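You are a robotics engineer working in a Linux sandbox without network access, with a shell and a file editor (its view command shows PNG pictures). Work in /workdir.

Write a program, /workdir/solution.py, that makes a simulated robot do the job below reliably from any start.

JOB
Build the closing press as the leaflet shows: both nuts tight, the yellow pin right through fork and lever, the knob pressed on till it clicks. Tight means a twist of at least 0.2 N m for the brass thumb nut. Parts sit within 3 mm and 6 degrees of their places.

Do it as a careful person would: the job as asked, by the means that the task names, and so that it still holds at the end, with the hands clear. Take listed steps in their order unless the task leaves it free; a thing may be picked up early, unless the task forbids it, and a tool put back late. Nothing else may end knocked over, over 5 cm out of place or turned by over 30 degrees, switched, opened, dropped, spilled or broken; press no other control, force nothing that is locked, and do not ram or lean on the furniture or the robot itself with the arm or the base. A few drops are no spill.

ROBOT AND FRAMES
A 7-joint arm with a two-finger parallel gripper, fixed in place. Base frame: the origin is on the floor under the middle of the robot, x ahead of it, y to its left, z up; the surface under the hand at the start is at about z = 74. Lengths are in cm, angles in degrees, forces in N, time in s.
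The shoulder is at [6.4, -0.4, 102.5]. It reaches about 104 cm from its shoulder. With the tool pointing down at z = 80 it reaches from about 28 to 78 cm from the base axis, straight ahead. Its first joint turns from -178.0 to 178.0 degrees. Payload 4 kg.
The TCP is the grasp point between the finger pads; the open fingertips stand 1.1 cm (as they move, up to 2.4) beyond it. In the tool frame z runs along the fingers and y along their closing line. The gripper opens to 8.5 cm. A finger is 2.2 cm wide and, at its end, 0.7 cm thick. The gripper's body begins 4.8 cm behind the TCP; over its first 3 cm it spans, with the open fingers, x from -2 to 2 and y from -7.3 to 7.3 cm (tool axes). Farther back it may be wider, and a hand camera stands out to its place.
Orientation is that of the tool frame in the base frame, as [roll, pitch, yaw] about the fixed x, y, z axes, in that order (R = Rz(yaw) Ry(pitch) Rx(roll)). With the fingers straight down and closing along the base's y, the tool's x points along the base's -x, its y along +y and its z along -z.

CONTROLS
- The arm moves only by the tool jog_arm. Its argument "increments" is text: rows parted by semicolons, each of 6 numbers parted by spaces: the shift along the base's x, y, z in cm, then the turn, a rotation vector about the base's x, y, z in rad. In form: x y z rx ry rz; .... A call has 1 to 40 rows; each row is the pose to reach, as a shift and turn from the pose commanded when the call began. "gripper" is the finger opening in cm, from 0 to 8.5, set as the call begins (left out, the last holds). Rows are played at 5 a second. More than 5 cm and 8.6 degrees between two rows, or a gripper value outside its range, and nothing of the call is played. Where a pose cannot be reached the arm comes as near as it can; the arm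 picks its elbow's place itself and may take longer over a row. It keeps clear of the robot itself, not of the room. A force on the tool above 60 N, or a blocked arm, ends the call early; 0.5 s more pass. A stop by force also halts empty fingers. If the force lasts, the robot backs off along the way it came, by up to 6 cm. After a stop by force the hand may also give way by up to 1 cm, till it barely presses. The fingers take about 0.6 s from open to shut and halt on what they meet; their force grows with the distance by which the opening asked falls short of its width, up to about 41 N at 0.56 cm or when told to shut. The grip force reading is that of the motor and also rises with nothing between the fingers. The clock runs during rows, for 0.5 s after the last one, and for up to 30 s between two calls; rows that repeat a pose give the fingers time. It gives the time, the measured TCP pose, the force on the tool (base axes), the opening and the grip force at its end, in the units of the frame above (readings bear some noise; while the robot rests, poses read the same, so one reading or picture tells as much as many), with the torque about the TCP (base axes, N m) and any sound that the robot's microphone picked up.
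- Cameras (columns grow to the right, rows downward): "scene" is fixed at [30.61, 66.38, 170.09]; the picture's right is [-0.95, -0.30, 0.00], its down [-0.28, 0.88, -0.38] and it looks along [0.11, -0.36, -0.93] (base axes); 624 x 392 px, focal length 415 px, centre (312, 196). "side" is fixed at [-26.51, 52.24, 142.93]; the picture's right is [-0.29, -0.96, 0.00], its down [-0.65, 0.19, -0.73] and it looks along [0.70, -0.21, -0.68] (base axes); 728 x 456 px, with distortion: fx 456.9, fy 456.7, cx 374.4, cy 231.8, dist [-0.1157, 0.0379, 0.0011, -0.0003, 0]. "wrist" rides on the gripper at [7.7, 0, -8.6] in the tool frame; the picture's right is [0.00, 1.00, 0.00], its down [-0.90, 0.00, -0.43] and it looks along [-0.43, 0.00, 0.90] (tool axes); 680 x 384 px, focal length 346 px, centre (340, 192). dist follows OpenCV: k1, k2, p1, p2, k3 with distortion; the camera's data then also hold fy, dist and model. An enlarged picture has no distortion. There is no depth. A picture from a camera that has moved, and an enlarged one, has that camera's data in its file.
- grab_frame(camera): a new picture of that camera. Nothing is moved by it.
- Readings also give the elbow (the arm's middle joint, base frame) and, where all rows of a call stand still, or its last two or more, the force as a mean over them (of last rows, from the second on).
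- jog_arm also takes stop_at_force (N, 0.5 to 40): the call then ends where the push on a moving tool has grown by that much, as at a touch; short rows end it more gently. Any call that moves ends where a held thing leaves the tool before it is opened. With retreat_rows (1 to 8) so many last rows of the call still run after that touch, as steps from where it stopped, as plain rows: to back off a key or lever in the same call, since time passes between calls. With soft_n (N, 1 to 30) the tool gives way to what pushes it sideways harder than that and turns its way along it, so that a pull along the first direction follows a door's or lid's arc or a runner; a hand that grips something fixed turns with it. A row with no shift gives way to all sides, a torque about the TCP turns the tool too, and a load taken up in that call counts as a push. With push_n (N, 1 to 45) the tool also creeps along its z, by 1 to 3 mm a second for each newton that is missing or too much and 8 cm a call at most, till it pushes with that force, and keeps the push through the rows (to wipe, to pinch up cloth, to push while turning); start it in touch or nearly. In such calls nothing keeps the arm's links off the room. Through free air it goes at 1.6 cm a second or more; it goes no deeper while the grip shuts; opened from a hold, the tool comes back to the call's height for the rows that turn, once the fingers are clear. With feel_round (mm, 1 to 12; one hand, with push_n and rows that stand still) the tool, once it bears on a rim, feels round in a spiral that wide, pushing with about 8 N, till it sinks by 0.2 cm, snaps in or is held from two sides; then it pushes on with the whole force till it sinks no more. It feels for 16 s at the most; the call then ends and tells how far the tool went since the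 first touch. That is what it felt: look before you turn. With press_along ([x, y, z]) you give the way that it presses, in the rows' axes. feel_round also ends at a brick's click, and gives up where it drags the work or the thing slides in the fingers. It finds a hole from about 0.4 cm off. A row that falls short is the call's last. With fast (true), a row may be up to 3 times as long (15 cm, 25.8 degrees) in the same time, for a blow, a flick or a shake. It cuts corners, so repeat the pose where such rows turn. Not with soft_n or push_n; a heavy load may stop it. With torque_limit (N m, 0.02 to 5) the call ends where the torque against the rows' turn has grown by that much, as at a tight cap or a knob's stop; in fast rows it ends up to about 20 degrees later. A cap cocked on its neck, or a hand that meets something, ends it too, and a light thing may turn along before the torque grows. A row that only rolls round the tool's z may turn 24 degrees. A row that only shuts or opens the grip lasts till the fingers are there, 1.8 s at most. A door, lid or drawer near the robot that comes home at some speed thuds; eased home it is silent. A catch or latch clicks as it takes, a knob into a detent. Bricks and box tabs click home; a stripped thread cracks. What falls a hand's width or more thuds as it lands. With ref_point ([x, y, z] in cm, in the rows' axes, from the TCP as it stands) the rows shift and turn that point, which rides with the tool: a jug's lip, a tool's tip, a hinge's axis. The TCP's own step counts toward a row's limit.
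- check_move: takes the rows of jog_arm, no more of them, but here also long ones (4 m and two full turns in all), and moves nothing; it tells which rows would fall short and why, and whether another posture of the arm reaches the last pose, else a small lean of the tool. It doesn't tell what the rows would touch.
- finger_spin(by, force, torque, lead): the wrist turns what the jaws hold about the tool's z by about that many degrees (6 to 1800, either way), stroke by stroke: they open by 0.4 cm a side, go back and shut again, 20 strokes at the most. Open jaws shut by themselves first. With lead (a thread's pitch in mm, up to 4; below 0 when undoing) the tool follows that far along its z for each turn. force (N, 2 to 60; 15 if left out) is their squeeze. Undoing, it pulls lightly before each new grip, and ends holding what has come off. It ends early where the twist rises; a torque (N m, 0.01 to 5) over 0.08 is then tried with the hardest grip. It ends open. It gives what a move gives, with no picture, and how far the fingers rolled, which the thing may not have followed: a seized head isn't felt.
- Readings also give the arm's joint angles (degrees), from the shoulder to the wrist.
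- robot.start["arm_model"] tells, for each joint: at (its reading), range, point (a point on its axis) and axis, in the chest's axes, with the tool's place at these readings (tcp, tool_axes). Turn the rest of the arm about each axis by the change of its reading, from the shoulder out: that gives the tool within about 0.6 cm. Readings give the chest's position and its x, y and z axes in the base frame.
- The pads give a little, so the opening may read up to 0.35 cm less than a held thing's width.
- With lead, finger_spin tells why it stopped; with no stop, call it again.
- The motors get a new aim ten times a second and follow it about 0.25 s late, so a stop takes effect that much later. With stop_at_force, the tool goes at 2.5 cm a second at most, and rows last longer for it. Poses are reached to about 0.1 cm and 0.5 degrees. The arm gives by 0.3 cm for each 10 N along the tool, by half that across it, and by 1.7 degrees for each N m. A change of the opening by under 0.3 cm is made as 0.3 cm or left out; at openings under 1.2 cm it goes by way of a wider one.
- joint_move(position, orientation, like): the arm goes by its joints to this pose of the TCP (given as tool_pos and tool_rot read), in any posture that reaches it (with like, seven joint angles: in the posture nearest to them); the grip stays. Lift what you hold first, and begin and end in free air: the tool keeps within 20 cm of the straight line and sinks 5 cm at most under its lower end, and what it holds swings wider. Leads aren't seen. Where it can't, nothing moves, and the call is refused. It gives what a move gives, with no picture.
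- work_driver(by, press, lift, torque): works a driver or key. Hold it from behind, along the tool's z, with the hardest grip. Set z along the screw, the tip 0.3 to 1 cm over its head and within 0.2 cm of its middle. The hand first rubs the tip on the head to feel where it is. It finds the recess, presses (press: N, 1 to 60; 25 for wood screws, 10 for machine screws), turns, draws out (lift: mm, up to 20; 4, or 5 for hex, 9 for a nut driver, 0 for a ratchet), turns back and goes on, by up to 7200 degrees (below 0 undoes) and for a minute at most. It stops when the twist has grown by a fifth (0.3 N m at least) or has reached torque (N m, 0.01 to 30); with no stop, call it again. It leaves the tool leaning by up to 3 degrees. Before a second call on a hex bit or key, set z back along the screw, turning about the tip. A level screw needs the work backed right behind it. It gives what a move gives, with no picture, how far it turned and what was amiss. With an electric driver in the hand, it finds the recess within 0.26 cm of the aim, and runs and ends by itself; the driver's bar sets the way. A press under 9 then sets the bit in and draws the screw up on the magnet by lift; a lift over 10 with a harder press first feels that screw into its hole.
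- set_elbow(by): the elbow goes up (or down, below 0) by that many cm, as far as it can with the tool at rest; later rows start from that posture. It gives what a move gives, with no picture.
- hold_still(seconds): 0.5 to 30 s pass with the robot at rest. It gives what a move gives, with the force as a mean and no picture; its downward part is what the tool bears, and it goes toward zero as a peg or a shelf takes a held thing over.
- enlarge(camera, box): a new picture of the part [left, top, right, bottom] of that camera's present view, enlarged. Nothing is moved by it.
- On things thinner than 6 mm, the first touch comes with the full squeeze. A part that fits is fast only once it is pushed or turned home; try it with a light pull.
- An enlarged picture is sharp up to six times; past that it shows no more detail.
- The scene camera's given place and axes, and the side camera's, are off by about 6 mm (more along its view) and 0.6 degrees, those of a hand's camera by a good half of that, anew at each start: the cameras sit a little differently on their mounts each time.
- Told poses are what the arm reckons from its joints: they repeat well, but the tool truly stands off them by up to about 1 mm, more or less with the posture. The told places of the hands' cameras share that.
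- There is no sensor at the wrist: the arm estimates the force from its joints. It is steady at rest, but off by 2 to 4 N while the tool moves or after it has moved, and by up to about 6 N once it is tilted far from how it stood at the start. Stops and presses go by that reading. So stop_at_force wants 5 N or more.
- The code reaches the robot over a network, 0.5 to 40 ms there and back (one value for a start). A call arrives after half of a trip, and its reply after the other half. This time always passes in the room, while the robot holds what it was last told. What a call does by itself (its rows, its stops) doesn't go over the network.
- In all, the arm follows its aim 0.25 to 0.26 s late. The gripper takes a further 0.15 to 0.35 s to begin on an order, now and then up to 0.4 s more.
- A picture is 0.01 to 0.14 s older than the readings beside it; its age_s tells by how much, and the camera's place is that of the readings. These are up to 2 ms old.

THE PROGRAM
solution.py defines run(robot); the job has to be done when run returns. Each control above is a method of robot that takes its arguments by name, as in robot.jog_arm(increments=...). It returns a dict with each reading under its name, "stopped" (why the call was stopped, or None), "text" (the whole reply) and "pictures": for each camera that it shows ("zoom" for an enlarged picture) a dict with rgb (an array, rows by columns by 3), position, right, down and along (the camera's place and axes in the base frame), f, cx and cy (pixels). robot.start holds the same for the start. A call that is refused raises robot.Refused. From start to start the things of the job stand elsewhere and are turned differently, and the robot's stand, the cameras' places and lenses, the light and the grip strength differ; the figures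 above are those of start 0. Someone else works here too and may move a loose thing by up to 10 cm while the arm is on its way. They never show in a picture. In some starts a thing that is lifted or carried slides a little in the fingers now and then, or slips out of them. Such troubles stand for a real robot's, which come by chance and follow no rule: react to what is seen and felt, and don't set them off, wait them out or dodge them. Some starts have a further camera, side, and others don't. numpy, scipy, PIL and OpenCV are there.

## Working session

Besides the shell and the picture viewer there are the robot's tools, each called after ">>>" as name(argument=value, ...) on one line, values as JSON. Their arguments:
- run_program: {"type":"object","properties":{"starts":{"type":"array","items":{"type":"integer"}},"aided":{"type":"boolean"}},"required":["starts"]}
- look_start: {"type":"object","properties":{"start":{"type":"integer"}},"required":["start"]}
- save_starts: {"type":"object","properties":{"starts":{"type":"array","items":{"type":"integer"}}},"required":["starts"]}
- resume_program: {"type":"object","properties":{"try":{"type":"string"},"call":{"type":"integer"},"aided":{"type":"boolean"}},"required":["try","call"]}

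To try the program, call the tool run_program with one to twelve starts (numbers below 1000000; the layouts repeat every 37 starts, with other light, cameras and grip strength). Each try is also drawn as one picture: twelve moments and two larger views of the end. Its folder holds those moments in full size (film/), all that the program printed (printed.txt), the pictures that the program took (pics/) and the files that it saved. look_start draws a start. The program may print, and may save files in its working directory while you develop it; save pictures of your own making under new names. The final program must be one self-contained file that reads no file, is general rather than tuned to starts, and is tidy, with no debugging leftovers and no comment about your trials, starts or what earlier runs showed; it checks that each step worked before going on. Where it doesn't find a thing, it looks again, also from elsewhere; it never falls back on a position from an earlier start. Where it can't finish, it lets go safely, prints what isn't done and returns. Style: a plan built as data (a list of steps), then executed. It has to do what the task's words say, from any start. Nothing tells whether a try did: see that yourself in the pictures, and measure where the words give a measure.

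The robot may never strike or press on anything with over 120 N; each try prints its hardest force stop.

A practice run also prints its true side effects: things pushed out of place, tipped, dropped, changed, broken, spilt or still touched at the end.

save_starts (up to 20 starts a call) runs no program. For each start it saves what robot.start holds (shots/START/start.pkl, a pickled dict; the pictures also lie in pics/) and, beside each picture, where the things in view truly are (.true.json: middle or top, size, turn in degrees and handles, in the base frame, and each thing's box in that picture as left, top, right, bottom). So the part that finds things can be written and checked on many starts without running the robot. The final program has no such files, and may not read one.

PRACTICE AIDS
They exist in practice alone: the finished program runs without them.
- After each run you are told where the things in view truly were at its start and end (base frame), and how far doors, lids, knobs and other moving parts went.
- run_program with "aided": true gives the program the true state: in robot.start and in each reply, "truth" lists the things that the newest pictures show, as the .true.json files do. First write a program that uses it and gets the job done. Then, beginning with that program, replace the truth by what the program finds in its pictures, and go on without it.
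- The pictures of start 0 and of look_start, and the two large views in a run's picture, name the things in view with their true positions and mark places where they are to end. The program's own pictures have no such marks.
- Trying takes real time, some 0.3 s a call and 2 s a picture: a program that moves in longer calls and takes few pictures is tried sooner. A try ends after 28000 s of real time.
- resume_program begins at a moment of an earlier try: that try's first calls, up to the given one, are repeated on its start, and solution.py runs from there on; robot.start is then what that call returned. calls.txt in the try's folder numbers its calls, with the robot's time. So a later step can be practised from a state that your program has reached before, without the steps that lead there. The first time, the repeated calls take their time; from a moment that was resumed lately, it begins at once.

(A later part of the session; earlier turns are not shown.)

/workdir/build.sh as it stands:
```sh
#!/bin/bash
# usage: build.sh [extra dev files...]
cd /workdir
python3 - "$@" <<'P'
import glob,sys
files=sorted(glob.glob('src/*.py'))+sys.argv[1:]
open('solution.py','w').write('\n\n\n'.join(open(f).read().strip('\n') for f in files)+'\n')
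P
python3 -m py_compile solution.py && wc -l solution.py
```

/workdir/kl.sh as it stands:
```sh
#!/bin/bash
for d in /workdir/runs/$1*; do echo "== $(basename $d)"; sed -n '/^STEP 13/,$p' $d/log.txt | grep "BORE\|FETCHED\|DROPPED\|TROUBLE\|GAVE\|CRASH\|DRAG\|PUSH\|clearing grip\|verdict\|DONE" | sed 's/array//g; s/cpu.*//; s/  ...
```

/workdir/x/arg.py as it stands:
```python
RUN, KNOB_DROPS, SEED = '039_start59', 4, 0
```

>>> resume_program(try="039_start59", call=495, aided=true)

```text
start 59: the program ran to its end; ended at 1764 s after 277 calls; force stops 0; side effects: none; picture: runs/045_start59/film.png
truly, at the start (base frame, cm): brass die middle [38.4, 25.4, 75.1], turned -132.0 degrees; ram bar middle [30.1, 47.6, 74.7], turned -47.0 degrees; black punch middle [55.8, 49.9, 75.9], turned 39.0 degrees; blue bridge middle [47.5, 32.3, 76.5], turned 158.0 degrees; push rod middle [48.2, 60.3, 75.9], turned 108.0 degrees; steel lever middle [24.4, 39.5, 75.4], turned -39.0 degrees; yellow pivot pin middle [74.2, 36.3, 74.6], turned 27.0 degrees; return spring middle [49.2, 51.9, 76.2], turned -180.0 degrees; red spacer middle [60.1, 42.1, 75.0], turned 39.0 degrees; return spring middle [40.1, 42.4, 76.2], turned -124.0 degrees; red spacer middle [25.1, 57.4, 75.0], turned 27.0 degrees; black ball knob middle [32.6, 30.1, 75.3], turned 60.0 degrees; brass thumb nut middle [36.8, 50.6, 74.7], turned 166.0 degrees; brass thumb nut middle [33.3, 63.2, 74.7], turned -18.0 degrees; pin rack middle [64.7, 32.9, 75.1], turned -45.0 degrees
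truly, at the end (base frame, cm): brass die middle [49.8, 43.5, 75.9], turned 135.0 degrees; ram bar middle [49.9, 43.5, 80.8], turned 135.0 degrees; black punch middle [49.9, 43.5, 80.6], turned 37.0 degrees; blue bridge middle [51.1, 44.8, 86.1], turned -45.0 degrees; push rod middle [49.9, 43.6, 84.4], turned 79.0 degrees; steel lever middle [48.9, 42.7, 87.7], turned -45.0 degrees; yellow pivot pin middle [53.2, 45.8, 87.4], turned -45.0 degrees; return spring middle [53.7, 39.6, 77.8], turned 132.0 degrees; red spacer middle [45.9, 47.4, 82.5], turned 50.0 degrees; return spring middle [46.0, 47.4, 77.8], turned -161.0 degrees; red spacer middle [53.7, 39.6, 82.5], turned -48.0 degrees; black ball knob middle [44.9, 38.8, 89.0], turned 141.0 degrees; brass thumb nut middle [53.7, 39.6, 85.7], turned 147.0 degrees; brass thumb nut middle [45.9, 47.4, 85.7], turned 41.0 degrees; pin rack middle [64.7, 32.9, 75.1], turned -45.0 degrees
```

```bash
cd /workdir && ./kl.sh 045
```

```text
== 045_start59
FETCHED (([ -2.6, -21.7, 2.9]), 0);DROPPED [ -1. -11.4 21.5];BORE 6 f 0 T (([ -1.7, -14.4, 1.3]), 0);FETCHED (([ -1.6, -14.5, 2.8]), 0);DROPPED [ -1.2 -11.9 21.5];BORE 6 f 159 T (([ -4.3, -17.7, 1.3]), 160); carry 159, 77) ;BORE 6 f 76 T (([-23.7, -16.9, 1.3]), 77); carry 76, 0) ;BORE 5 f 0 T (([-12.7, -17.1, 1.3]), 0);FETCHED (([-12.7, -17.1, 2.8]), 0);DROPPED [ -8.1 -12.4 21.5];BORE 5 f 0 T (([ -9.9, -13.7, 1.3]), 0);FETCHED (([ -9.9, -13.8, 2.8]), 0);DROPPED [ -9.9 -13.8 21.5];BORE 5 f 0 T (([-10.1, -13.6, 1.3]), 0);verdict True [ 0.04 -0.03 0.06] 0.0;DONE 13 call 772;
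```

```bash
cd /workdir && echo "KNOB_DROPS, SEED = 4, 0" > x/arg.py && ./build.sh x/log.py x/arg.py x/knob3.py
```

```text
2016 solution.py
```

>>> run_program(starts=[100,101,102,103,104,105,106,107,108,109,110,111], aided=true)

```text
start 100: the program ran to its end; ended at 2387 s after 1005 calls; force stops 0; side effects: none; picture: runs/046_start100/film.png
truly, at the start (base frame, cm): brass die middle [34.0, 39.6, 75.1], turned 24.0 degrees; ram bar middle [27.5, 48.8, 74.7], turned -41.0 degrees; black punch middle [48.1, 34.3, 75.9], turned -125.0 degrees; blue bridge middle [44.2, 20.7, 76.5], turned 141.0 degrees; push rod middle [48.0, 56.6, 75.9], turned 29.0 degrees; steel lever middle [16.3, 47.4, 75.4], turned -101.0 degrees; yellow pivot pin middle [73.9, 44.5, 74.6], turned -133.0 degrees; return spring middle [28.7, 67.3, 76.2], turned 107.0 degrees; red spacer middle [32.2, 55.7, 75.0], turned -161.0 degrees; return spring middle [41.3, 36.8, 76.2], turned -44.0 degrees; red spacer middle [43.2, 60.0, 75.0], turned -5.0 degrees; black ball knob middle [33.7, 28.8, 75.3], turned 82.0 degrees; brass thumb nut middle [17.2, 58.3, 74.7], turned -34.0 degrees; brass thumb nut middle [25.8, 58.4, 74.7], turned 56.0 degrees; red catch cup middle [9.5, 66.1, 76.4], turned -45.0 degrees; white thumb nut middle [0.3, 68.2, 74.7], turned -45.0 degrees
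truly, at the end (base frame, cm): brass die middle [42.8, 50.6, 75.9], turned 135.0 degrees; ram bar middle [42.7, 50.6, 80.8], turned -45.0 degrees; black punch middle [42.8, 50.6, 80.6], turned -124.0 degrees; blue bridge middle [44.0, 51.8, 86.1], turned -46.0 degrees; push rod middle [42.8, 50.6, 84.4], turned -1.0 degrees; steel lever middle [41.8, 49.8, 87.7], turned -45.0 degrees; yellow pivot pin middle [46.1, 52.9, 87.4], turned -46.0 degrees; return spring middle [46.6, 46.7, 77.8], turned 61.0 degrees; red spacer middle [38.9, 54.5, 82.5], turned -131.0 degrees; return spring middle [38.9, 54.5, 77.8], turned -29.0 degrees; red spacer middle [46.6, 46.6, 82.5], turned -6.0 degrees; black ball knob middle [37.9, 45.8, 89.0], turned -143.0 degrees; brass thumb nut middle [46.7, 46.7, 85.7], turned -104.0 degrees; brass thumb nut middle [38.9, 54.5, 85.7], turned 43.0 degrees; pin rack middle [57.6, 40.0, 75.1], turned -45.0 degrees
real 1166 cpu 144 pics 345

start 101: the program ran to its end; ended at 1763 s after 795 calls; force stops 0; side effects: press knob on the floor; picture: runs/046_start101/film.png
truly, at the start (base frame, cm): brass die middle [29.1, 26.2, 75.1], turned -112.0 degrees; ram bar middle [41.2, 36.3, 74.7], turned -90.0 degrees; black punch middle [41.4, -6.9, 75.9], turned 146.0 degrees; blue bridge middle [37.5, 7.9, 76.5], turned 13.0 degrees; push rod middle [45.0, -0.1, 75.9], turned 90.0 degrees; steel lever middle [31.2, 34.0, 75.4], turned -113.0 degrees; yellow pivot pin middle [59.7, 3.5, 74.6], turned -180.0 degrees; return spring middle [51.0, 3.4, 76.2], turned -114.0 degrees; red spacer middle [47.4, 28.2, 75.0], turned 6.0 degrees; return spring middle [60.0, 20.1, 76.2], turned 57.0 degrees; red spacer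 middle [36.5, 27.1, 75.0], turned 72.0 degrees; black ball knob middle [36.2, 19.4, 75.3], turned 52.0 degrees; brass thumb nut middle [57.3, 40.3, 74.7], turned 31.0 degrees; brass thumb nut middle [42.9, 18.5, 74.7], turned 177.0 degrees
truly, at the end (base frame, cm): brass die middle [51.0, 15.5, 75.9], turned -90.0 degrees; ram bar middle [51.0, 15.5, 80.8], turned -90.0 degrees; black punch middle [51.1, 15.5, 80.6], turned 163.0 degrees; blue bridge middle [52.7, 15.5, 86.1], turned -90.0 degrees; push rod middle [51.0, 15.5, 84.4], turned 90.0 degrees; steel lever middle [49.7, 15.5, 87.7], turned -90.0 degrees; yellow pivot pin middle [55.0, 14.8, 87.3], turned -90.0 degrees; return spring middle [51.0, 10.0, 77.8], turned -152.0 degrees; red spacer middle [51.0, 21.0, 82.5], turned -40.0 degrees; return spring middle [51.0, 21.0, 77.8], turned 18.0 degrees; red spacer middle [51.0, 10.0, 82.5], turned 28.0 degrees; black ball knob middle [-23.4, 60.6, 1.3], turned 39.0 degrees; brass thumb nut middle [51.0, 21.0, 85.7], turned 82.0 degrees; brass thumb nut middle [51.0, 10.0, 85.7], turned -10.0 degrees; red catch cup middle [38.5, 50.0, 76.4], turned -90.0 degrees; grey outlet spout middle [49.5, 49.8, 78.3], turned -90.0 degrees
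Stopped: the knob is not to be seen. Not done: knob onto the lever
real 947 cpu 96 pics 275

start 102: the program ran to its end; ended at 2742 s after 1315 calls; force stops 0; side effects: none; picture: runs/046_start102/film.png
truly, at the start (base frame, cm): brass die middle [66.6, 32.5, 75.1], turned -146.0 degrees; ram bar middle [42.7, 61.2, 74.7], turned 138.0 degrees; black punch middle [59.1, 37.9, 75.9], turned -101.0 degrees; blue bridge middle [45.3, 25.6, 76.5], turned -44.0 degrees; push rod middle [36.6, 36.8, 75.9], turned -13.0 degrees; steel lever middle [27.3, 39.3, 75.4], turned -38.0 degrees; yellow pivot pin middle [51.1, 35.1, 74.6], turned 86.0 degrees; return spring middle [38.0, 57.9, 76.2], turned 105.0 degrees; red spacer middle [20.6, 39.0, 75.0], turned 41.0 degrees; return spring middle [45.9, 38.7, 76.2], turned -141.0 degrees; red spacer middle [24.6, 55.6, 75.0], turned -155.0 degrees; black ball knob middle [35.0, 31.0, 75.3], turned -94.0 degrees; brass thumb nut middle [33.9, 62.6, 74.7], turned 83.0 degrees; brass thumb nut middle [33.7, 49.4, 74.7], turned -50.0 degrees; pin rack middle [61.2, 36.4, 75.1], turned -45.0 degrees
truly, at the end (base frame, cm): brass die middle [46.3, 47.1, 75.9], turned -45.0 degrees; ram bar middle [46.3, 47.1, 80.8], turned 135.0 degrees; black punch middle [46.3, 47.1, 80.6], turned -85.0 degrees; blue bridge middle [47.5, 48.3, 86.1], turned -45.0 degrees; push rod middle [46.3, 47.1, 84.4], turned -14.0 degrees; steel lever middle [45.3, 46.2, 87.7], turned -46.0 degrees; yellow pivot pin middle [49.6, 49.3, 87.4], turned -45.0 degrees; return spring middle [42.4, 50.9, 77.8], turned 78.0 degrees; red spacer middle [50.2, 43.1, 82.5], turned 10.0 degrees; return spring middle [50.2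, 43.1, 77.8], turned -164.0 degrees; red spacer middle [42.4, 51.0, 82.5], turned 175.0 degrees; black ball knob middle [41.4, 42.3, 89.0], turned 84.0 degrees; brass thumb nut middle [50.2, 43.2, 85.7], turned -83.0 degrees; brass thumb nut middle [42.4, 50.9, 85.7], turned -87.0 degrees; pin rack middle [61.2, 36.4, 75.1], turned -45.0 degrees; leaflet middle [61.8, 64.2, 87.3], turned -40.0 degrees
real 1336 cpu 192 pics 492

start 103: the program ran to its end; ended at 1306 s after 507 calls; force stops 0; side effects: none; picture: runs/046_start103/film.png
truly, at the start (base frame, cm): brass die middle [42.1, 29.2, 75.1], turned 113.0 degrees; ram bar middle [18.7, 50.5, 74.7], turned -48.0 degrees; black punch middle [53.3, 34.0, 75.9], turned 24.0 degrees; blue bridge middle [34.0, 39.2, 76.5], turned -53.0 degrees; push rod middle [30.2, 63.0, 75.9], turned -117.0 degrees; steel lever middle [14.9, 45.6, 75.4], turned -135.0 degrees; yellow pivot pin middle [49.8, 49.3, 74.6], turned 4.0 degrees; return spring middle [12.7, 58.6, 76.2], turned -19.0 degrees; red spacer middle [24.6, 75.1, 75.0], turned 20.0 degrees; return spring middle [39.8, 58.2, 76.2], turned 172.0 degrees; red spacer middle [8.5, 44.6, 75.0], turned -107.0 degrees; black ball knob middle [21.4, 34.8, 75.3], turned 116.0 degrees; brass thumb nut middle [4.3, 59.9, 74.7], turned -155.0 degrees; brass thumb nut middle [26.7, 50.3, 74.7], turned -18.0 degrees; pin rack middle [50.5, 40.0, 75.1], turned -45.0 degrees
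truly, at the end (base frame, cm): brass die middle [35.7, 50.5, 75.9], turned -45.0 degrees; ram bar middle [35.7, 50.6, 80.8], turned -45.0 degrees; black punch middle [53.3, 34.0, 75.9], turned 24.0 degrees; blue bridge middle [34.0, 39.2, 76.5], turned -53.0 degrees; push rod middle [30.2, 63.0, 75.9], turned -117.0 degrees; steel lever middle [14.9, 45.6, 75.4], turned -135.0 degrees; yellow pivot pin middle [49.8, 49.3, 74.6], turned 4.0 degrees; return spring middle [39.6, 46.7, 77.8], turned -103.0 degrees; red spacer middle [24.6, 75.1, 75.0], turned 20.0 degrees; return spring middle [31.8, 54.5, 77.8], turned 164.0 degrees; red spacer middle [8.5, 44.6, 75.0], turned -107.0 degrees; black ball knob middle [21.4, 34.8, 75.3], turned 116.0 degrees; brass thumb nut middle [4.3, 59.9, 74.7], turned -155.0 degrees; brass thumb nut middle [26.7, 50.3, 74.7], turned -18.0 degrees; pin rack middle [50.5, 40.0, 75.1], turned -45.0 degrees; leaflet middle [55.1, 67.0, 87.3], turned -41.0 degrees
Stopped: the ram bar does not go into its place. Not done: ram bar onto the posts, punch into the ram bar, left spacer, right spacer, bridge onto the posts, left thumb nut, right thumb nut, push rod into the bridge, lever into the fork, pin through fork and lever, knob onto the lever
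real 877 cpu 187 pics 166

start 104: the program ran to its end; ended at 1679 s after 723 calls; force stops 0; side effects: none; picture: runs/046_start104/film.png
truly, at the start (base frame, cm): brass die middle [46.8, 49.1, 75.1], turned 111.0 degrees; ram bar middle [16.1, 53.8, 74.7], turned -47.0 degrees; black punch middle [46.7, 42.6, 75.9], turned -138.0 degrees; blue bridge middle [37.7, 32.6, 76.5], turned 50.0 degrees; push rod middle [52.3, 41.8, 75.9], turned -59.0 degrees; steel lever middle [25.5, 40.5, 75.4], turned -138.0 degrees; yellow pivot pin middle [46.6, 25.6, 74.6], turned 109.0 degrees; return spring middle [33.3, 59.1, 76.2], turned 145.0 degrees; red spacer middle [31.0, 65.4, 75.0], turned 116.0 degrees; return spring middle [13.9, 45.6, 76.2], turned -73.0 degrees; red spacer middle [7.0, 45.0, 75.0], turned 66.0 degrees; black ball knob middle [32.4, 21.6, 75.3], turned 43.0 degrees; brass thumb nut middle [9.8, 50.8, 74.7], turned -78.0 degrees; brass thumb nut middle [23.8, 53.4, 74.7], turned -131.0 degrees
truly, at the end (base frame, cm): brass die middle [39.3, 47.0, 75.9], turned -44.0 degrees; ram bar middle [39.2, 47.0, 80.8], turned -45.0 degrees; black punch middle [39.3, 47.0, 80.6], turned -34.0 degrees; blue bridge middle [40.5, 48.3, 86.1], turned -45.0 degrees; push rod middle [39.2, 47.0, 84.4], turned -59.0 degrees; steel lever middle [38.3, 46.2, 87.7], turned -45.0 degrees; yellow pivot pin middle [42.6, 49.4, 87.3], turned -46.0 degrees; return spring middle [35.3, 50.9, 77.8], turned 140.0 degrees; red spacer middle [35.3, 51.0, 82.5], turned 100.0 degrees; return spring middle [43.1, 43.1, 77.8], turned -113.0 degrees; red spacer middle [43.1, 43.1, 82.5], turned 20.0 degrees; black ball knob middle [57.7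, 5.5, 75.3], turned 92.0 degrees; brass thumb nut middle [43.1, 43.1, 85.7], turned -173.0 degrees; brass thumb nut middle [35.4, 50.9, 85.7], turned 173.0 degrees; red catch cup middle [6.0, 62.6, 76.4], turned -45.0 degrees; grey outlet spout middle [13.9, 70.2, 78.3], turned -45.0 degrees
Stopped: the knob is not to be seen. Not done: knob onto the lever
real 922 cpu 118 pics 247

start 105: the program ran to its end; ended at 356 s after 164 calls; force stops 0; side effects: none; picture: runs/046_start105/film.png
truly, at the start (base frame, cm): brass die middle [41.7, 31.8, 75.1], turned -70.0 degrees; ram bar middle [27.3, 57.2, 74.7], turned 43.0 degrees; black punch middle [39.2, 24.8, 75.9], turned 154.0 degrees; blue bridge middle [52.1, 22.4, 76.5], turned -22.0 degrees; push rod middle [44.0, 41.7, 75.9], turned -96.0 degrees; steel lever middle [36.7, 43.8, 75.4], turned -35.0 degrees; yellow pivot pin middle [66.9, 44.7, 74.6], turned -75.0 degrees; return spring middle [55.0, 57.6, 76.2], turned -106.0 degrees; red spacer middle [58.1, 46.8, 75.0], turned 50.0 degrees; return spring middle [56.8, 52.1, 76.2], turned 62.0 degrees; red spacer middle [50.4, 52.0, 75.0], turned 52.0 degrees; black ball knob middle [23.1, 38.4, 75.3], turned -142.0 degrees; brass thumb nut middle [33.7, 48.9, 74.7], turned -150.0 degrees; brass thumb nut middle [42.4, 54.5, 74.7], turned 74.0 degrees; pin rack middle [64.7, 32.9, 75.1], turned -45.0 degrees
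truly, at the end (base frame, cm): brass die middle [49.8, 43.5, 75.9], turned 135.0 degrees; ram bar middle [27.3, 57.2, 74.7], turned 43.0 degrees; black punch middle [39.2, 24.8, 75.9], turned 154.0 degrees; blue bridge middle [52.1, 22.4, 76.5], turned -22.0 degrees; push rod middle [44.0, 41.7, 75.9], turned -96.0 degrees; steel lever middle [36.7, 43.8, 75.4], turned -35.0 degrees; yellow pivot pin middle [66.9, 44.7, 74.6], turned -75.0 degrees; return spring middle [55.0, 57.6, 76.2], turned -106.0 degrees; red spacer middle [58.1, 46.8, 75.0], turned 50.0 degrees; return spring middle [46.0, 47.4, 77.8], turned 73.0 degrees; red spacer middle [50.4, 52.0, 75.0], turned 52.0 degrees; black ball knob middle [23.1, 38.4, 75.3], turned -142.0 degrees; brass thumb nut middle [33.7, 48.9, 74.7], turned -150.0 degrees; brass thumb nut middle [42.4, 54.5, 74.7], turned 74.0 degrees; red catch cup middle [16.6, 59.1, 76.4], turned -45.0 degrees; grey outlet spout middle [24.5, 66.7, 78.3], turned -45.0 degrees
Stopped: the spring is not to be seen. Not done: right spring, ram bar onto the posts, punch into the ram bar, left spacer, right spacer, bridge onto the posts, left thumb nut, right thumb nut, push rod into the bridge, lever into the fork, pin through fork and lever, knob onto the lever
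real 450 cpu 112 pics 68

start 106: the program ran to its end; ended at 1970 s after 763 calls; force stops 0; side effects: none; picture: runs/046_start106/film.png
truly, at the start (base frame, cm): brass die middle [40.8, 28.8, 75.1], turned 45.0 degrees; ram bar middle [10.7, 46.7, 74.7], turned -164.0 degrees; black punch middle [50.0, 17.3, 75.9], turned 20.0 degrees; blue bridge middle [37.4, 10.7, 76.5], turned 121.0 degrees; push rod middle [59.4, 27.3, 75.9], turned 22.0 degrees; steel lever middle [17.6, 43.5, 75.4], turned 135.0 degrees; yellow pivot pin middle [52.2, 46.1, 74.6], turned -62.0 degrees; return spring middle [29.3, 66.2, 76.2], turned -54.0 degrees; red spacer middle [18.3, 35.4, 75.0], turned -16.0 degrees; return spring middle [37.8, 49.0, 76.2], turned 0.0 degrees; red spacer middle [17.0, 29.1, 75.0], turned -22.0 degrees; black ball knob middle [28.9, 23.2, 75.3], turned -131.0 degrees; brass thumb nut middle [25.3, 58.1, 74.7], turned -73.0 degrees; brass thumb nut middle [30.9, 52.0, 74.7], turned 15.0 degrees; grey outlet spout middle [13.9, 63.2, 78.3], turned -45.0 degrees; red catch cup middle [6.0, 55.5, 76.4], turned -45.0 degrees
truly, at the end (base frame, cm): brass die middle [39.2, 40.0, 75.9], turned 135.0 degrees; ram bar middle [39.2, 40.0, 80.8], turned -45.0 degrees; black punch middle [39.2, 40.0, 80.6], turned 52.0 degrees; blue bridge middle [40.4, 41.2, 86.1], turned -45.0 degrees; push rod middle [39.2, 40.0, 84.4], turned 37.0 degrees; steel lever middle [38.2, 39.2, 87.7], turned -46.0 degrees; yellow pivot pin middle [42.5, 42.3, 87.4], turned -45.0 degrees; return spring middle [35.3, 43.8, 77.8], turned -38.0 degrees; red spacer middle [35.3, 43.9, 82.5], turned -47.0 degrees; return spring middle [43.1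, 36.0, 77.8], turned 23.0 degrees; red spacer middle [43.1, 36.1, 82.5], turned -53.0 degrees; black ball knob middle [34.2, 35.3, 89.0], turned -130.0 degrees; brass thumb nut middle [43.1, 36.1, 85.7], turned -160.0 degrees; brass thumb nut middle [35.3, 43.9, 85.7], turned -53.0 degrees; pin rack middle [54.1, 29.4, 75.1], turned -45.0 degrees; leaflet middle [56.3, 63.6, 87.3], turned -47.0 degrees
real 1068 cpu 93 pics 241

start 107: the program ran to its end; ended at 1702 s after 754 calls; force stops 0; side effects: press knob on the floor; picture: runs/046_start107/film.png
truly, at the start (base frame, cm): brass die middle [28.0, 14.3, 75.1], turned 56.0 degrees; ram bar middle [59.5, 8.1, 74.7], turned -68.0 degrees; black punch middle [39.7, -8.0, 75.9], turned -78.0 degrees; blue bridge middle [34.1, -22.8, 76.5], turned -43.0 degrees; push rod middle [44.2, -18.5, 75.9], turned -165.0 degrees; steel lever middle [33.9, 9.6, 75.4], turned 178.0 degrees; yellow pivot pin middle [60.5, -28.8, 74.6], turned 47.0 degrees; return spring middle [53.2, -13.2, 76.2], turned -74.0 degrees; red spacer middle [25.0, 1.0, 75.0], turned 90.0 degrees; return spring middle [47.7, -16.2, 76.2], turned 132.0 degrees; red spacer middle [32.0, -2.6, 75.0], turned -125.0 degrees; black ball knob middle [26.7, -9.2, 75.3], turned -171.0 degrees; brass thumb nut middle [52.1, 10.2, 74.7], turned -151.0 degrees; brass thumb nut middle [44.1, -6.7, 74.7], turned 13.0 degrees; pin rack middle [54.0, -22.5, 75.1], turned -90.0 degrees
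truly, at the end (base frame, cm): brass die middle [51.0, -4.5, 75.9], turned -90.0 degrees; ram bar middle [51.0, -4.5, 80.8], turned -90.0 degrees; black punch middle [51.0, -4.4, 80.6], turned 145.0 degrees; blue bridge middle [52.7, -4.5, 86.1], turned -91.0 degrees; push rod middle [51.0, -4.5, 84.4], turned -135.0 degrees; steel lever middle [49.8, -4.5, 87.7], turned -90.0 degrees; yellow pivot pin middle [55.0, -5.2, 87.3], turned -91.0 degrees; return spring middle [51.0, -10.0, 77.8], turned -57.0 degrees; red spacer middle [51.0, 1.0, 82.5], turned 90.0 degrees; return spring middle [51.0, 1.0, 77.8], turned 112.0 degrees; red spacer middle [51.0, -10.0, 82.5], turned -125.0 degrees; black ball knob middle [22.4, -94.0, 1.3], turned -96.0 degrees; brass thumb nut middle [51.0, 1.0, 85.7], turned 86.0 degrees; brass thumb nut middle [51.0, -10.0, 85.7], turned -38.0 degrees; grey outlet spout middle [49.5, 29.8, 78.3], turned -90.0 degrees; red catch cup middle [38.5, 30.0, 76.4], turned -90.0 degrees
Stopped: the knob is not to be seen. Not done: knob onto the lever
real 963 cpu 145 pics 257

start 108: the program ran to its end; ended at 1651 s after 694 calls; force stops 0; side effects: press knob on the floor; picture: runs/046_start108/film.png
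truly, at the start (base frame, cm): brass die middle [36.1, 28.0, 75.1], turned 162.0 degrees; ram bar middle [47.4, 23.5, 74.7], turned 173.0 degrees; black punch middle [45.3, -24.9, 75.9], turned 79.0 degrees; blue bridge middle [30.5, -15.8, 76.5], turned 106.0 degrees; push rod middle [39.9, -11.5, 75.9], turned -163.0 degrees; steel lever middle [29.6, 15.4, 75.4], turned 6.0 degrees; yellow pivot pin middle [57.6, -10.2, 74.6], turned 179.0 degrees; return spring middle [58.1, 12.7, 76.2], turned -14.0 degrees; red spacer middle [61.9, -1.5, 75.0], turned -153.0 degrees; return spring middle [52.0, 11.5, 76.2], turned -27.0 degrees; red spacer middle [59.5, 20.4, 75.0], turned 142.0 degrees; black ball knob middle [33.9, -4.2, 75.3], turned -72.0 degrees; brass thumb nut middle [39.1, 3.0, 74.7], turned 91.0 degrees; brass thumb nut middle [41.5, -4.2, 74.7], turned 165.0 degrees; grey outlet spout middle [49.5, 34.8, 78.3], turned -90.0 degrees; red catch cup middle [38.5, 35.0, 76.4], turned -90.0 degrees
truly, at the end (base frame, cm): brass die middle [51.0, 0.5, 75.9], turned -90.0 degrees; ram bar middle [51.0, 0.5, 80.8], turned -90.0 degrees; black punch middle [51.1, 0.5, 80.6], turned 108.0 degrees; blue bridge middle [52.7, 0.5, 86.1], turned -90.0 degrees; push rod middle [51.0, 0.5, 84.4], turned -149.0 degrees; steel lever middle [49.7, 0.6, 87.7], turned -90.0 degrees; yellow pivot pin middle [55.0, -0.2, 87.3], turned -90.0 degrees; return spring middle [51.0, 6.0, 77.8], turned -11.0 degrees; red spacer middle [50.9, -5.0, 82.5], turned -152.0 degrees; return spring middle [51.0, -5.0, 77.8], turned -56.0 degrees; red spacer middle [51.0, 6.0, 82.5], turned 126.0 degrees; black ball knob middle [13.1, -43.6, 1.3], turned 21.0 degrees; brass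 thumb nut middle [51.0, -5.0, 85.7], turned 4.0 degrees; brass thumb nut middle [51.0, 6.0, 85.7], turned 174.0 degrees; grey outlet spout middle [49.5, 34.8, 78.3], turned -90.0 degrees; red catch cup middle [38.5, 35.0, 76.4], turned -90.0 degrees
Stopped: the knob is not to be seen. Not done: knob onto the lever
real 1017 cpu 171 pics 233

start 109: the program ran to its end; ended at 1952 s after 876 calls; force stops 0; side effects: none; picture: runs/046_start109/film.png
truly, at the start (base frame, cm): brass die middle [36.2, 54.0, 75.1], turned -171.0 degrees; ram bar middle [28.2, 30.1, 74.7], turned 42.0 degrees; black punch middle [48.4, 38.4, 75.9], turned 115.0 degrees; blue bridge middle [35.4, 19.7, 76.5], turned -40.0 degrees; push rod middle [44.2, 22.2, 75.9], turned 152.0 degrees; steel lever middle [18.3, 44.5, 75.4], turned 62.0 degrees; yellow pivot pin middle [43.8, 49.6, 74.6], turned -126.0 degrees; return spring middle [8.8, 53.5, 76.2], turned 121.0 degrees; red spacer middle [25.9, 70.6, 75.0], turned -44.0 degrees; return spring middle [27.2, 54.7, 76.2], turned 19.0 degrees; red spacer middle [14.7, 39.2, 75.0], turned -23.0 degrees; black ball knob middle [19.0, 53.3, 75.3], turned 166.0 degrees; brass thumb nut middle [27.7, 62.5, 74.7], turned 145.0 degrees; brass thumb nut middle [29.3, 40.1, 74.7], turned 36.0 degrees; grey outlet spout middle [10.4, 66.7, 78.3], turned -45.0 degrees; red catch cup middle [2.5, 59.0, 76.4], turned -45.0 degrees
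truly, at the end (base frame, cm): brass die middle [35.7, 43.5, 75.9], turned -45.0 degrees; ram bar middle [35.7, 43.5, 80.8], turned 135.0 degrees; black punch middle [35.8, 43.5, 80.6], turned 116.0 degrees; blue bridge middle [37.0, 44.7, 86.1], turned -45.0 degrees; push rod middle [35.7, 43.5, 84.4], turned 167.0 degrees; steel lever middle [34.8, 42.6, 87.7], turned -45.0 degrees; yellow pivot pin middle [39.0, 45.8, 87.3], turned -45.0 degrees; return spring middle [39.6, 39.6, 77.8], turned 66.0 degrees; red spacer middle [39.6, 39.6, 82.5], turned -45.0 degrees; return spring middle [31.8, 47.4, 77.8], turned -9.0 degrees; red spacer middle [31.8, 47.4, 82.5], turned -40.0 degrees; black ball knob middle [16.7, 78.9, 75.3], turned 170.0 degrees; brass thumb nut middle [39.6, 39.6, 85.7], turned 77.0 degrees; brass thumb nut middle [31.8, 47.4, 85.7], turned 19.0 degrees; red catch cup middle [2.3, 58.7, 76.4], turned -44.0 degrees; grey outlet spout middle [10.4, 66.7, 78.3], turned -45.0 degrees
Stopped: no fetch. Not done: knob onto the lever
real 1042 cpu 151 pics 308

start 110: the program ran to its end; ended at 2288 s after 1029 calls; force stops 0; side effects: none; picture: runs/046_start110/film.png
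truly, at the start (base frame, cm): brass die middle [20.3, 31.3, 75.1], turned 123.0 degrees; ram bar middle [19.2, 54.0, 74.7], turned -45.0 degrees; black punch middle [41.4, 34.4, 75.9], turned -104.0 degrees; blue bridge middle [43.4, 24.0, 76.5], turned 42.0 degrees; push rod middle [24.1, 58.3, 75.9], turned 145.0 degrees; steel lever middle [10.5, 53.6, 75.4], turned -129.0 degrees; yellow pivot pin middle [45.5, 53.0, 74.6], turned 55.0 degrees; return spring middle [22.4, 65.9, 76.2], turned 48.0 degrees; red spacer middle [47.3, 45.2, 75.0], turned -88.0 degrees; return spring middle [33.8, 41.0, 76.2], turned -34.0 degrees; red spacer middle [38.7, 38.3, 75.0], turned 23.0 degrees; black ball knob middle [18.0, 40.5, 75.3], turned -5.0 degrees; brass thumb nut middle [20.2, 71.0, 74.7], turned 50.0 degrees; brass thumb nut middle [38.8, 59.6, 74.7], turned -18.0 degrees; red catch cup middle [2.4, 66.1, 76.4], turned -45.0 degrees
truly, at the end (base frame, cm): brass die middle [35.7, 50.6, 75.9], turned 135.0 degrees; ram bar middle [35.7, 50.6, 80.8], turned -45.0 degrees; black punch middle [35.7, 50.6, 80.6], turned -102.0 degrees; blue bridge middle [36.9, 51.8, 86.1], turned -45.0 degrees; push rod middle [35.7, 50.6, 84.4], turned 84.0 degrees; steel lever middle [34.8, 49.7, 87.7], turned -45.0 degrees; yellow pivot pin middle [39.0, 52.9, 87.4], turned -45.0 degrees; return spring middle [39.6, 46.7, 77.8], turned 40.0 degrees; red spacer middle [39.5, 46.7, 82.5], turned -73.0 degrees; return spring middle [31.8, 54.5, 77.8], turned -55.0 degrees; red spacer middle [31.8, 54.5, 82.5], turned 37.0 degrees; black ball knob middle [30.9, 45.7, 88.9], turned -133.0 degrees; brass thumb nut middle [31.8, 54.5, 85.7], turned 148.0 degrees; brass thumb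 nut middle [39.6, 46.7, 85.7], turned -128.0 degrees; pin rack middle [50.5, 40.0, 75.1], turned -45.0 degrees; leaflet middle [49.8, 73.0, 87.3], turned -54.0 degrees
real 1245 cpu 228 pics 363

start 111: the program ran to its end; ended at 2144 s after 897 calls; force stops 0; side effects: none; picture: runs/046_start111/film.png
truly, at the start (base frame, cm): brass die middle [33.8, 35.0, 75.1], turned 61.0 degrees; ram bar middle [28.3, 57.6, 74.7], turned -45.0 degrees; black punch middle [47.1, 48.0, 75.9], turned 39.0 degrees; blue bridge middle [61.9, 23.3, 76.5], turned 46.0 degrees; push rod middle [44.5, 20.4, 75.9], turned 92.0 degrees; steel lever middle [10.0, 35.3, 75.4], turned -135.0 degrees; yellow pivot pin middle [44.8, 29.5, 74.6], turned 29.0 degrees; return spring middle [45.9, 42.5, 76.2], turned -8.0 degrees; red spacer middle [18.9, 41.8, 75.0], turned -44.0 degrees; return spring middle [52.6, 42.4, 76.2], turned 40.0 degrees; red spacer middle [10.0, 42.8, 75.0], turned 32.0 degrees; black ball knob middle [29.6, 27.4, 75.3], turned -114.0 degrees; brass thumb nut middle [15.8, 51.8, 74.7], turned 32.0 degrees; brass thumb nut middle [28.6, 39.2, 74.7], turned 34.0 degrees; pin rack middle [54.1, 29.4, 75.1], turned -45.0 degrees
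truly, at the end (base frame, cm): brass die middle [39.2, 40.0, 75.9], turned 135.0 degrees; ram bar middle [39.2, 40.0, 80.8], turned -45.0 degrees; black punch middle [39.3, 40.0, 80.6], turned 37.0 degrees; blue bridge middle [40.4, 41.2, 86.1], turned -45.0 degrees; push rod middle [39.2, 39.9, 84.4], turned 107.0 degrees; steel lever middle [38.4, 39.0, 87.7], turned -44.0 degrees; yellow pivot pin middle [42.5, 42.3, 87.3], turned -45.0 degrees; return spring middle [43.2, 36.1, 77.8], turned 11.0 degrees; red spacer middle [35.3, 43.9, 82.5], turned -74.0 degrees; return spring middle [35.3, 43.9, 77.8], turned 53.0 degrees; red spacer middle [43.1, 36.1, 82.5], turned -26.0 degrees; black ball knob middle [51.9, -2.4, 75.3], turned 98.0 degrees; brass thumb nut middle [35.3, 43.9, 85.7], turned -35.0 degrees; brass thumb nut middle [43.1, 36.1, 85.7], turned -28.0 degrees; grey outlet spout middle [13.9, 63.2, 78.3], turned -45.0 degrees; red catch cup middle [6.0, 55.5, 76.4], turned -45.0 degrees
Stopped: no fetch. Not done: knob onto the lever
real 1098 cpu 126 pics 324
```

```bash
cd /workdir && ./build.sh; ./kl.sh 046 70 | sed 's/FETCHED [^;]*, 0);/ok;/g; s/DROPPED [^;]*;/D;/g'
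```

```text
1875 solution.py
== 046_start100
ok;D;BORE 6 f 0 T (([-21.7, -7.3, 1.2]), 0);ok;D;BORE 1 f 0 T (([-27.8, 0.7, 1.2]), 77);FETCHED (([-27.8, 0.7, 2.9]), 78);D;BORE 4 f 160 T (([-31.9, -6.8, 1.2]), 160);DRAG knob [ 1.55 -5.8 0. ];BORE 5 f 137 T (([-30.8, -7.5, 1.2]), 137);DRAG knob [-0. -6. 0.];BORE 6 f 77 T (([-29.9, -8.7, 1.2]), 77);DRAG knob [-0. -5. 0.];BORE 4 f 0 T (([-28.8, -9.8, 1.2]), 0);ok;D;BORE 1 f 70 T (([-25. , 4.7, 1.2]), 77);DRAG knob [-0.52 -1.93 0. ];BORE 1 f 159 T (([-25.4, 2.7, 1.2]), 160);DRAG knob [-0.78 -2.9 0. ];BORE 2 f 137 T (([-24.8, 1.8, 1.2]), 137); carry 137, 112) ;BORE 5 f 113 T (([ -2.2, -17.2, 1.2]), 115); carry 113, 77) ;BORE 6 f 78 T (([-23.3, -17.3, 1.2]), 77); carry 78, 0) ;TROUBLE the knob cannot be gripped for its seat;BORE 5 f 0 T (([ -2. , -17.2, 1.2]), 0);verdict True [ 0.03 -0.04 0.04] 0.0;DONE 13 call 1004;
== 046_start101
ok;D;BORE 6 f 0 T (([ -4.1, -14.8, 1.4]), 0);ok;D;BORE 6 f 0 T (([ -4.1, -14.7, 1.4]), 0);ok;D;BORE 6 f 77 T (([-36.4, -22.8, 1.4]), 77); carry 77, 0) ;BORE 6 f 0 T (([-23.6, -16.5, 1.4]), 0);ok;D;GAVE UP the knob is not to be seen;
== 046_start102
ok;D;BORE 5 f 77 T (([-13.7, -3.2, 1.1]), 77); carry 77, 77) ;BORE 6 f 77 T (([-23.7, -17.1, 1.1]), 77); carry 77, 0) ;BORE 6 f 0 T (([-13.2, -17.1, 1.1]), 0);ok;TROUBLE the part slipped out of the fingers;BORE 6 f 110 T (([ -1.7, -12.1, 1.1]), 111); carry 110, 77) ;BORE 6 f 76 T (([-23.6, -17. , 1.1]), 77); carry 76, 0) ;BORE 6 f 0 T (([-13.2, -17.1, 1.1]), 0);ok;D;BORE 6 f 180 T (([-31.9, -24.3, 1.1]), 180); carry 180, 77) ;BORE 6 f 78 T (([-23. , -17.1, 1.1]), 77); carry 78, 0) ;BORE 6 f 0 T (([-12.6, -17. , 1.1]), 0);ok;D;BORE 4 f 83 T (([-29.7, -14. , 1.1]), 0); carry 83, 0) ;BORE 6 f 77 T (([-20. , -16.8, 1.1]), 77); carry 77, 0) ;BORE 5 f 0 T (([ -9.4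, -17. , 1.1]), 0);ok;D;BORE 6 f 0 T (([-31.3, -21.6, 1.1]), 0);verdict True [ 0.05 -0.01 0.04] 0.0;DONE 13 call 1314;
== 046_start103

== 046_start104
ok;D;BORE 6 f 115 T (([ 10.5, -23.2, 1.3]), 115); carry 115, 77) ;BORE 6 f 76 T (([-13.7, -16.9, 1.3]), 77); carry 76, 0) ;BORE 6 f 0 T (([ 17.7, -13.4, 1.3]), 0);ok;D;GAVE UP the knob is not to be seen;
== 046_start105

== 046_start106
ok;D;BORE 6 f 0 T (([ 4.6, -19.3, 1.3]), 0);ok;D;BORE 6 f 0 T (([ 2.6, -12.6, 1.3]), 0);ok;D;BORE 6 f 77 T (([25.6, -6.1, 1.3]), 77); carry 77, 0) ;BORE 6 f 0 T (([-23.6, -16.8, 1.3]), 0);ok;D;BORE 6 f 0 T (([-21.6, -14.9, 1.3]), 0);verdict True [-0.01 0.02 -0.05] 0.0;DONE 13 call 760;
== 046_start107
ok;D;BORE 4 f 0 T (([ 4.8, -24.4, 1.3]), 0);ok;D;GAVE UP the knob is not to be seen;
== 046_start108
ok;D;GAVE UP the knob is not to be seen;
== 046_start109
ok;D;BORE 3 f 136 T (([-36.8, -9.4, 1.3]), 137);DRAG knob [-2.83 2.83 0. ];BORE 5 f 76 T (([-38.2, -9.1, 1.3]), 77);DRAG knob [-1. 1.73 0. ];BORE 3 f 113 T (([-35. , -6.5, 1.3]), 114);DRAG knob [ 3. -5.2 0. ];BORE 4 f 159 T (([-35.7, -7.5, 1.3]), 160);DRAG knob [ 4.24 -4.24 0. ];BORE 4 f 160 T (([-35.7, -8. , 1.3]), 160);DRAG knob [ 4.24 -4.24 0. ];TROUBLE the knob cannot be gripped for its seat;BORE 4 f 76 T (([-33.8, -7.9, 1.3]), 77);DRAG knob [ 3. -5.2 0. ];BORE 5 f 58 T (([-31.7, -7.6, 1.3]), 0);DRAG knob [ 2. -3.46 0. ];BORE 6 f 0 T (([-29.4, -8.2, 1.3]), 0);ok;D;BORE 0 f 0 T (([-38.6, 11.6, 1.3]), 137);DRAG knob None;TROUBLE the fingers have no room at the knob;BORE 0 f 0 T (([-38.6, 11.6, 1.3]), 137);DRAG knob None;TROUBLE the fingers have no room at the knob;BORE 0 f 0 T (([-38.6, 11.6, 1.3]), 137);DRAG knob None;TROUBLE the fingers have no room at the knob;BORE 0 f 0 T (([-38.6, 11.6, 1.3]), 137);DRAG knob None;TROUBLE the fingers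 have no room at the knob;BORE 0 f 0 T (([-38.6, 11.6, 1.3]), 137);DRAG knob None;TROUBLE the fingers have no room at the knob;BORE 0 f 0 T (([-38.6, 11.6, 1.3]), 137);DRAG knob None;TROUBLE the fingers have no room at the knob;BORE 0 f 0 T (([-38.6, 11.6, 1.3]), 137);DRAG knob None;TROUBLE the fingers have no room at the knob;BORE 0 f 0 T (([-38.6, 11.6, 1.3]), 137);DRAG knob None;TROUBLE the fingers have no room at the knob;BORE 0 f 0 T (([-38.6, 11.6, 1.3]), 137);DRAG knob None;TROUBLE the fingers have no room at the knob;BORE 0 f 0 T (([-38.6, 11.6, 1.3]), 137);DRAG knob None;TROUBLE the fingers have no room at the knob;BORE 0 f 0 T (([-38.6, 11.6, 1.3]), 137);DRAG knob None;TROUBLE the fingers have no room at the knob;BORE 0 f 0 T (([-38.6, 11.6, 1.3]), 137);DRAG knob None;TROUBLE the fingers have no room at the knob;GAVE UP no fetch;
== 046_start110
ok;D;BORE 6 f 0 T (([ -5.4, -19.5, 1.3]), 0);ok;D;BORE 6 f 0 T (([ -5.4, -19.5, 1.3]), 0);ok;D;BORE 6 f 75 T (([-37.1, -22.6, 1.3]), 77); carry 75, 0) ;TROUBLE the part slipped out of the fingers;BORE 6 f 180 T (([-18.2, -18.5, 1.3]), 180); carry 180, 77) ;BORE 6 f 79 T (([ -6.1, -16.8, 1.3]), 77); carry 79, 77) ;BORE 6 f 77 T (([-23.9, -16.9, 1.3]), 77); carry 77, 0) ;BORE 6 f 0 T (([ -9.3, -17.2, 1.3]), 0);ok;D;BORE 6 f 0 T (([ -9.4, -17.1, 1.3]), 0);verdict True [ 0.05 -0.04 0.05] 0.0;DONE 13 call 1028;
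== 046_start111
ok;D;BORE 6 f 0 T (([-14.2, -11.6, 1.3]), 0);ok;D;BORE 4 f 0 T (([ 38.8, -21.1, 1.3]), 111);TROUBLE the knob is no longer where it was;BORE 3 f 0 T (([ 38.8, -21.1, 1.3]), 111);TROUBLE the knob is no longer where it was;BORE 4 f 0 T (([ 38.8, -21.1, 1.3]), 111);TROUBLE the knob is no longer where it was;BORE 4 f 0 T (([ 38.8, -21.1, 1.3]), 111);TROUBLE the knob is no longer where it was;BORE 4 f 0 T (([ 38.8, -21.1, 1.3]), 111);TROUBLE the knob is no longer where it was;BORE 4 f 0 T (([ 38.8, -21.1, 1.3]), 111);TROUBLE the knob is no longer where it was;BORE 4 f 0 T (([ 38.8, -21.1, 1.3]), 111);TROUBLE the knob is no longer where it was;BORE 4 f 0 T (([ 38.8, -21.1, 1.3]), 111);TROUBLE the knob is no longer where it was;BORE 4 f 0 T (([ 38.8, -21.1, 1.3]), 111);TROUBLE the knob is no longer where it was;BORE 4 f 0 T (([ 38.8, -21.1, 1.3]), 111);TROUBLE the knob is no longer where it was;BORE 4 f 0 T (([ 38.8, -21.1, 1.3]), 111);TROUBLE the knob is no longer where it was;BORE 4 f 0 T (([ 38.8, -21.1, 1.3]), 111);TROUBLE the knob is no longer where it was;GAVE UP no fetch;
```

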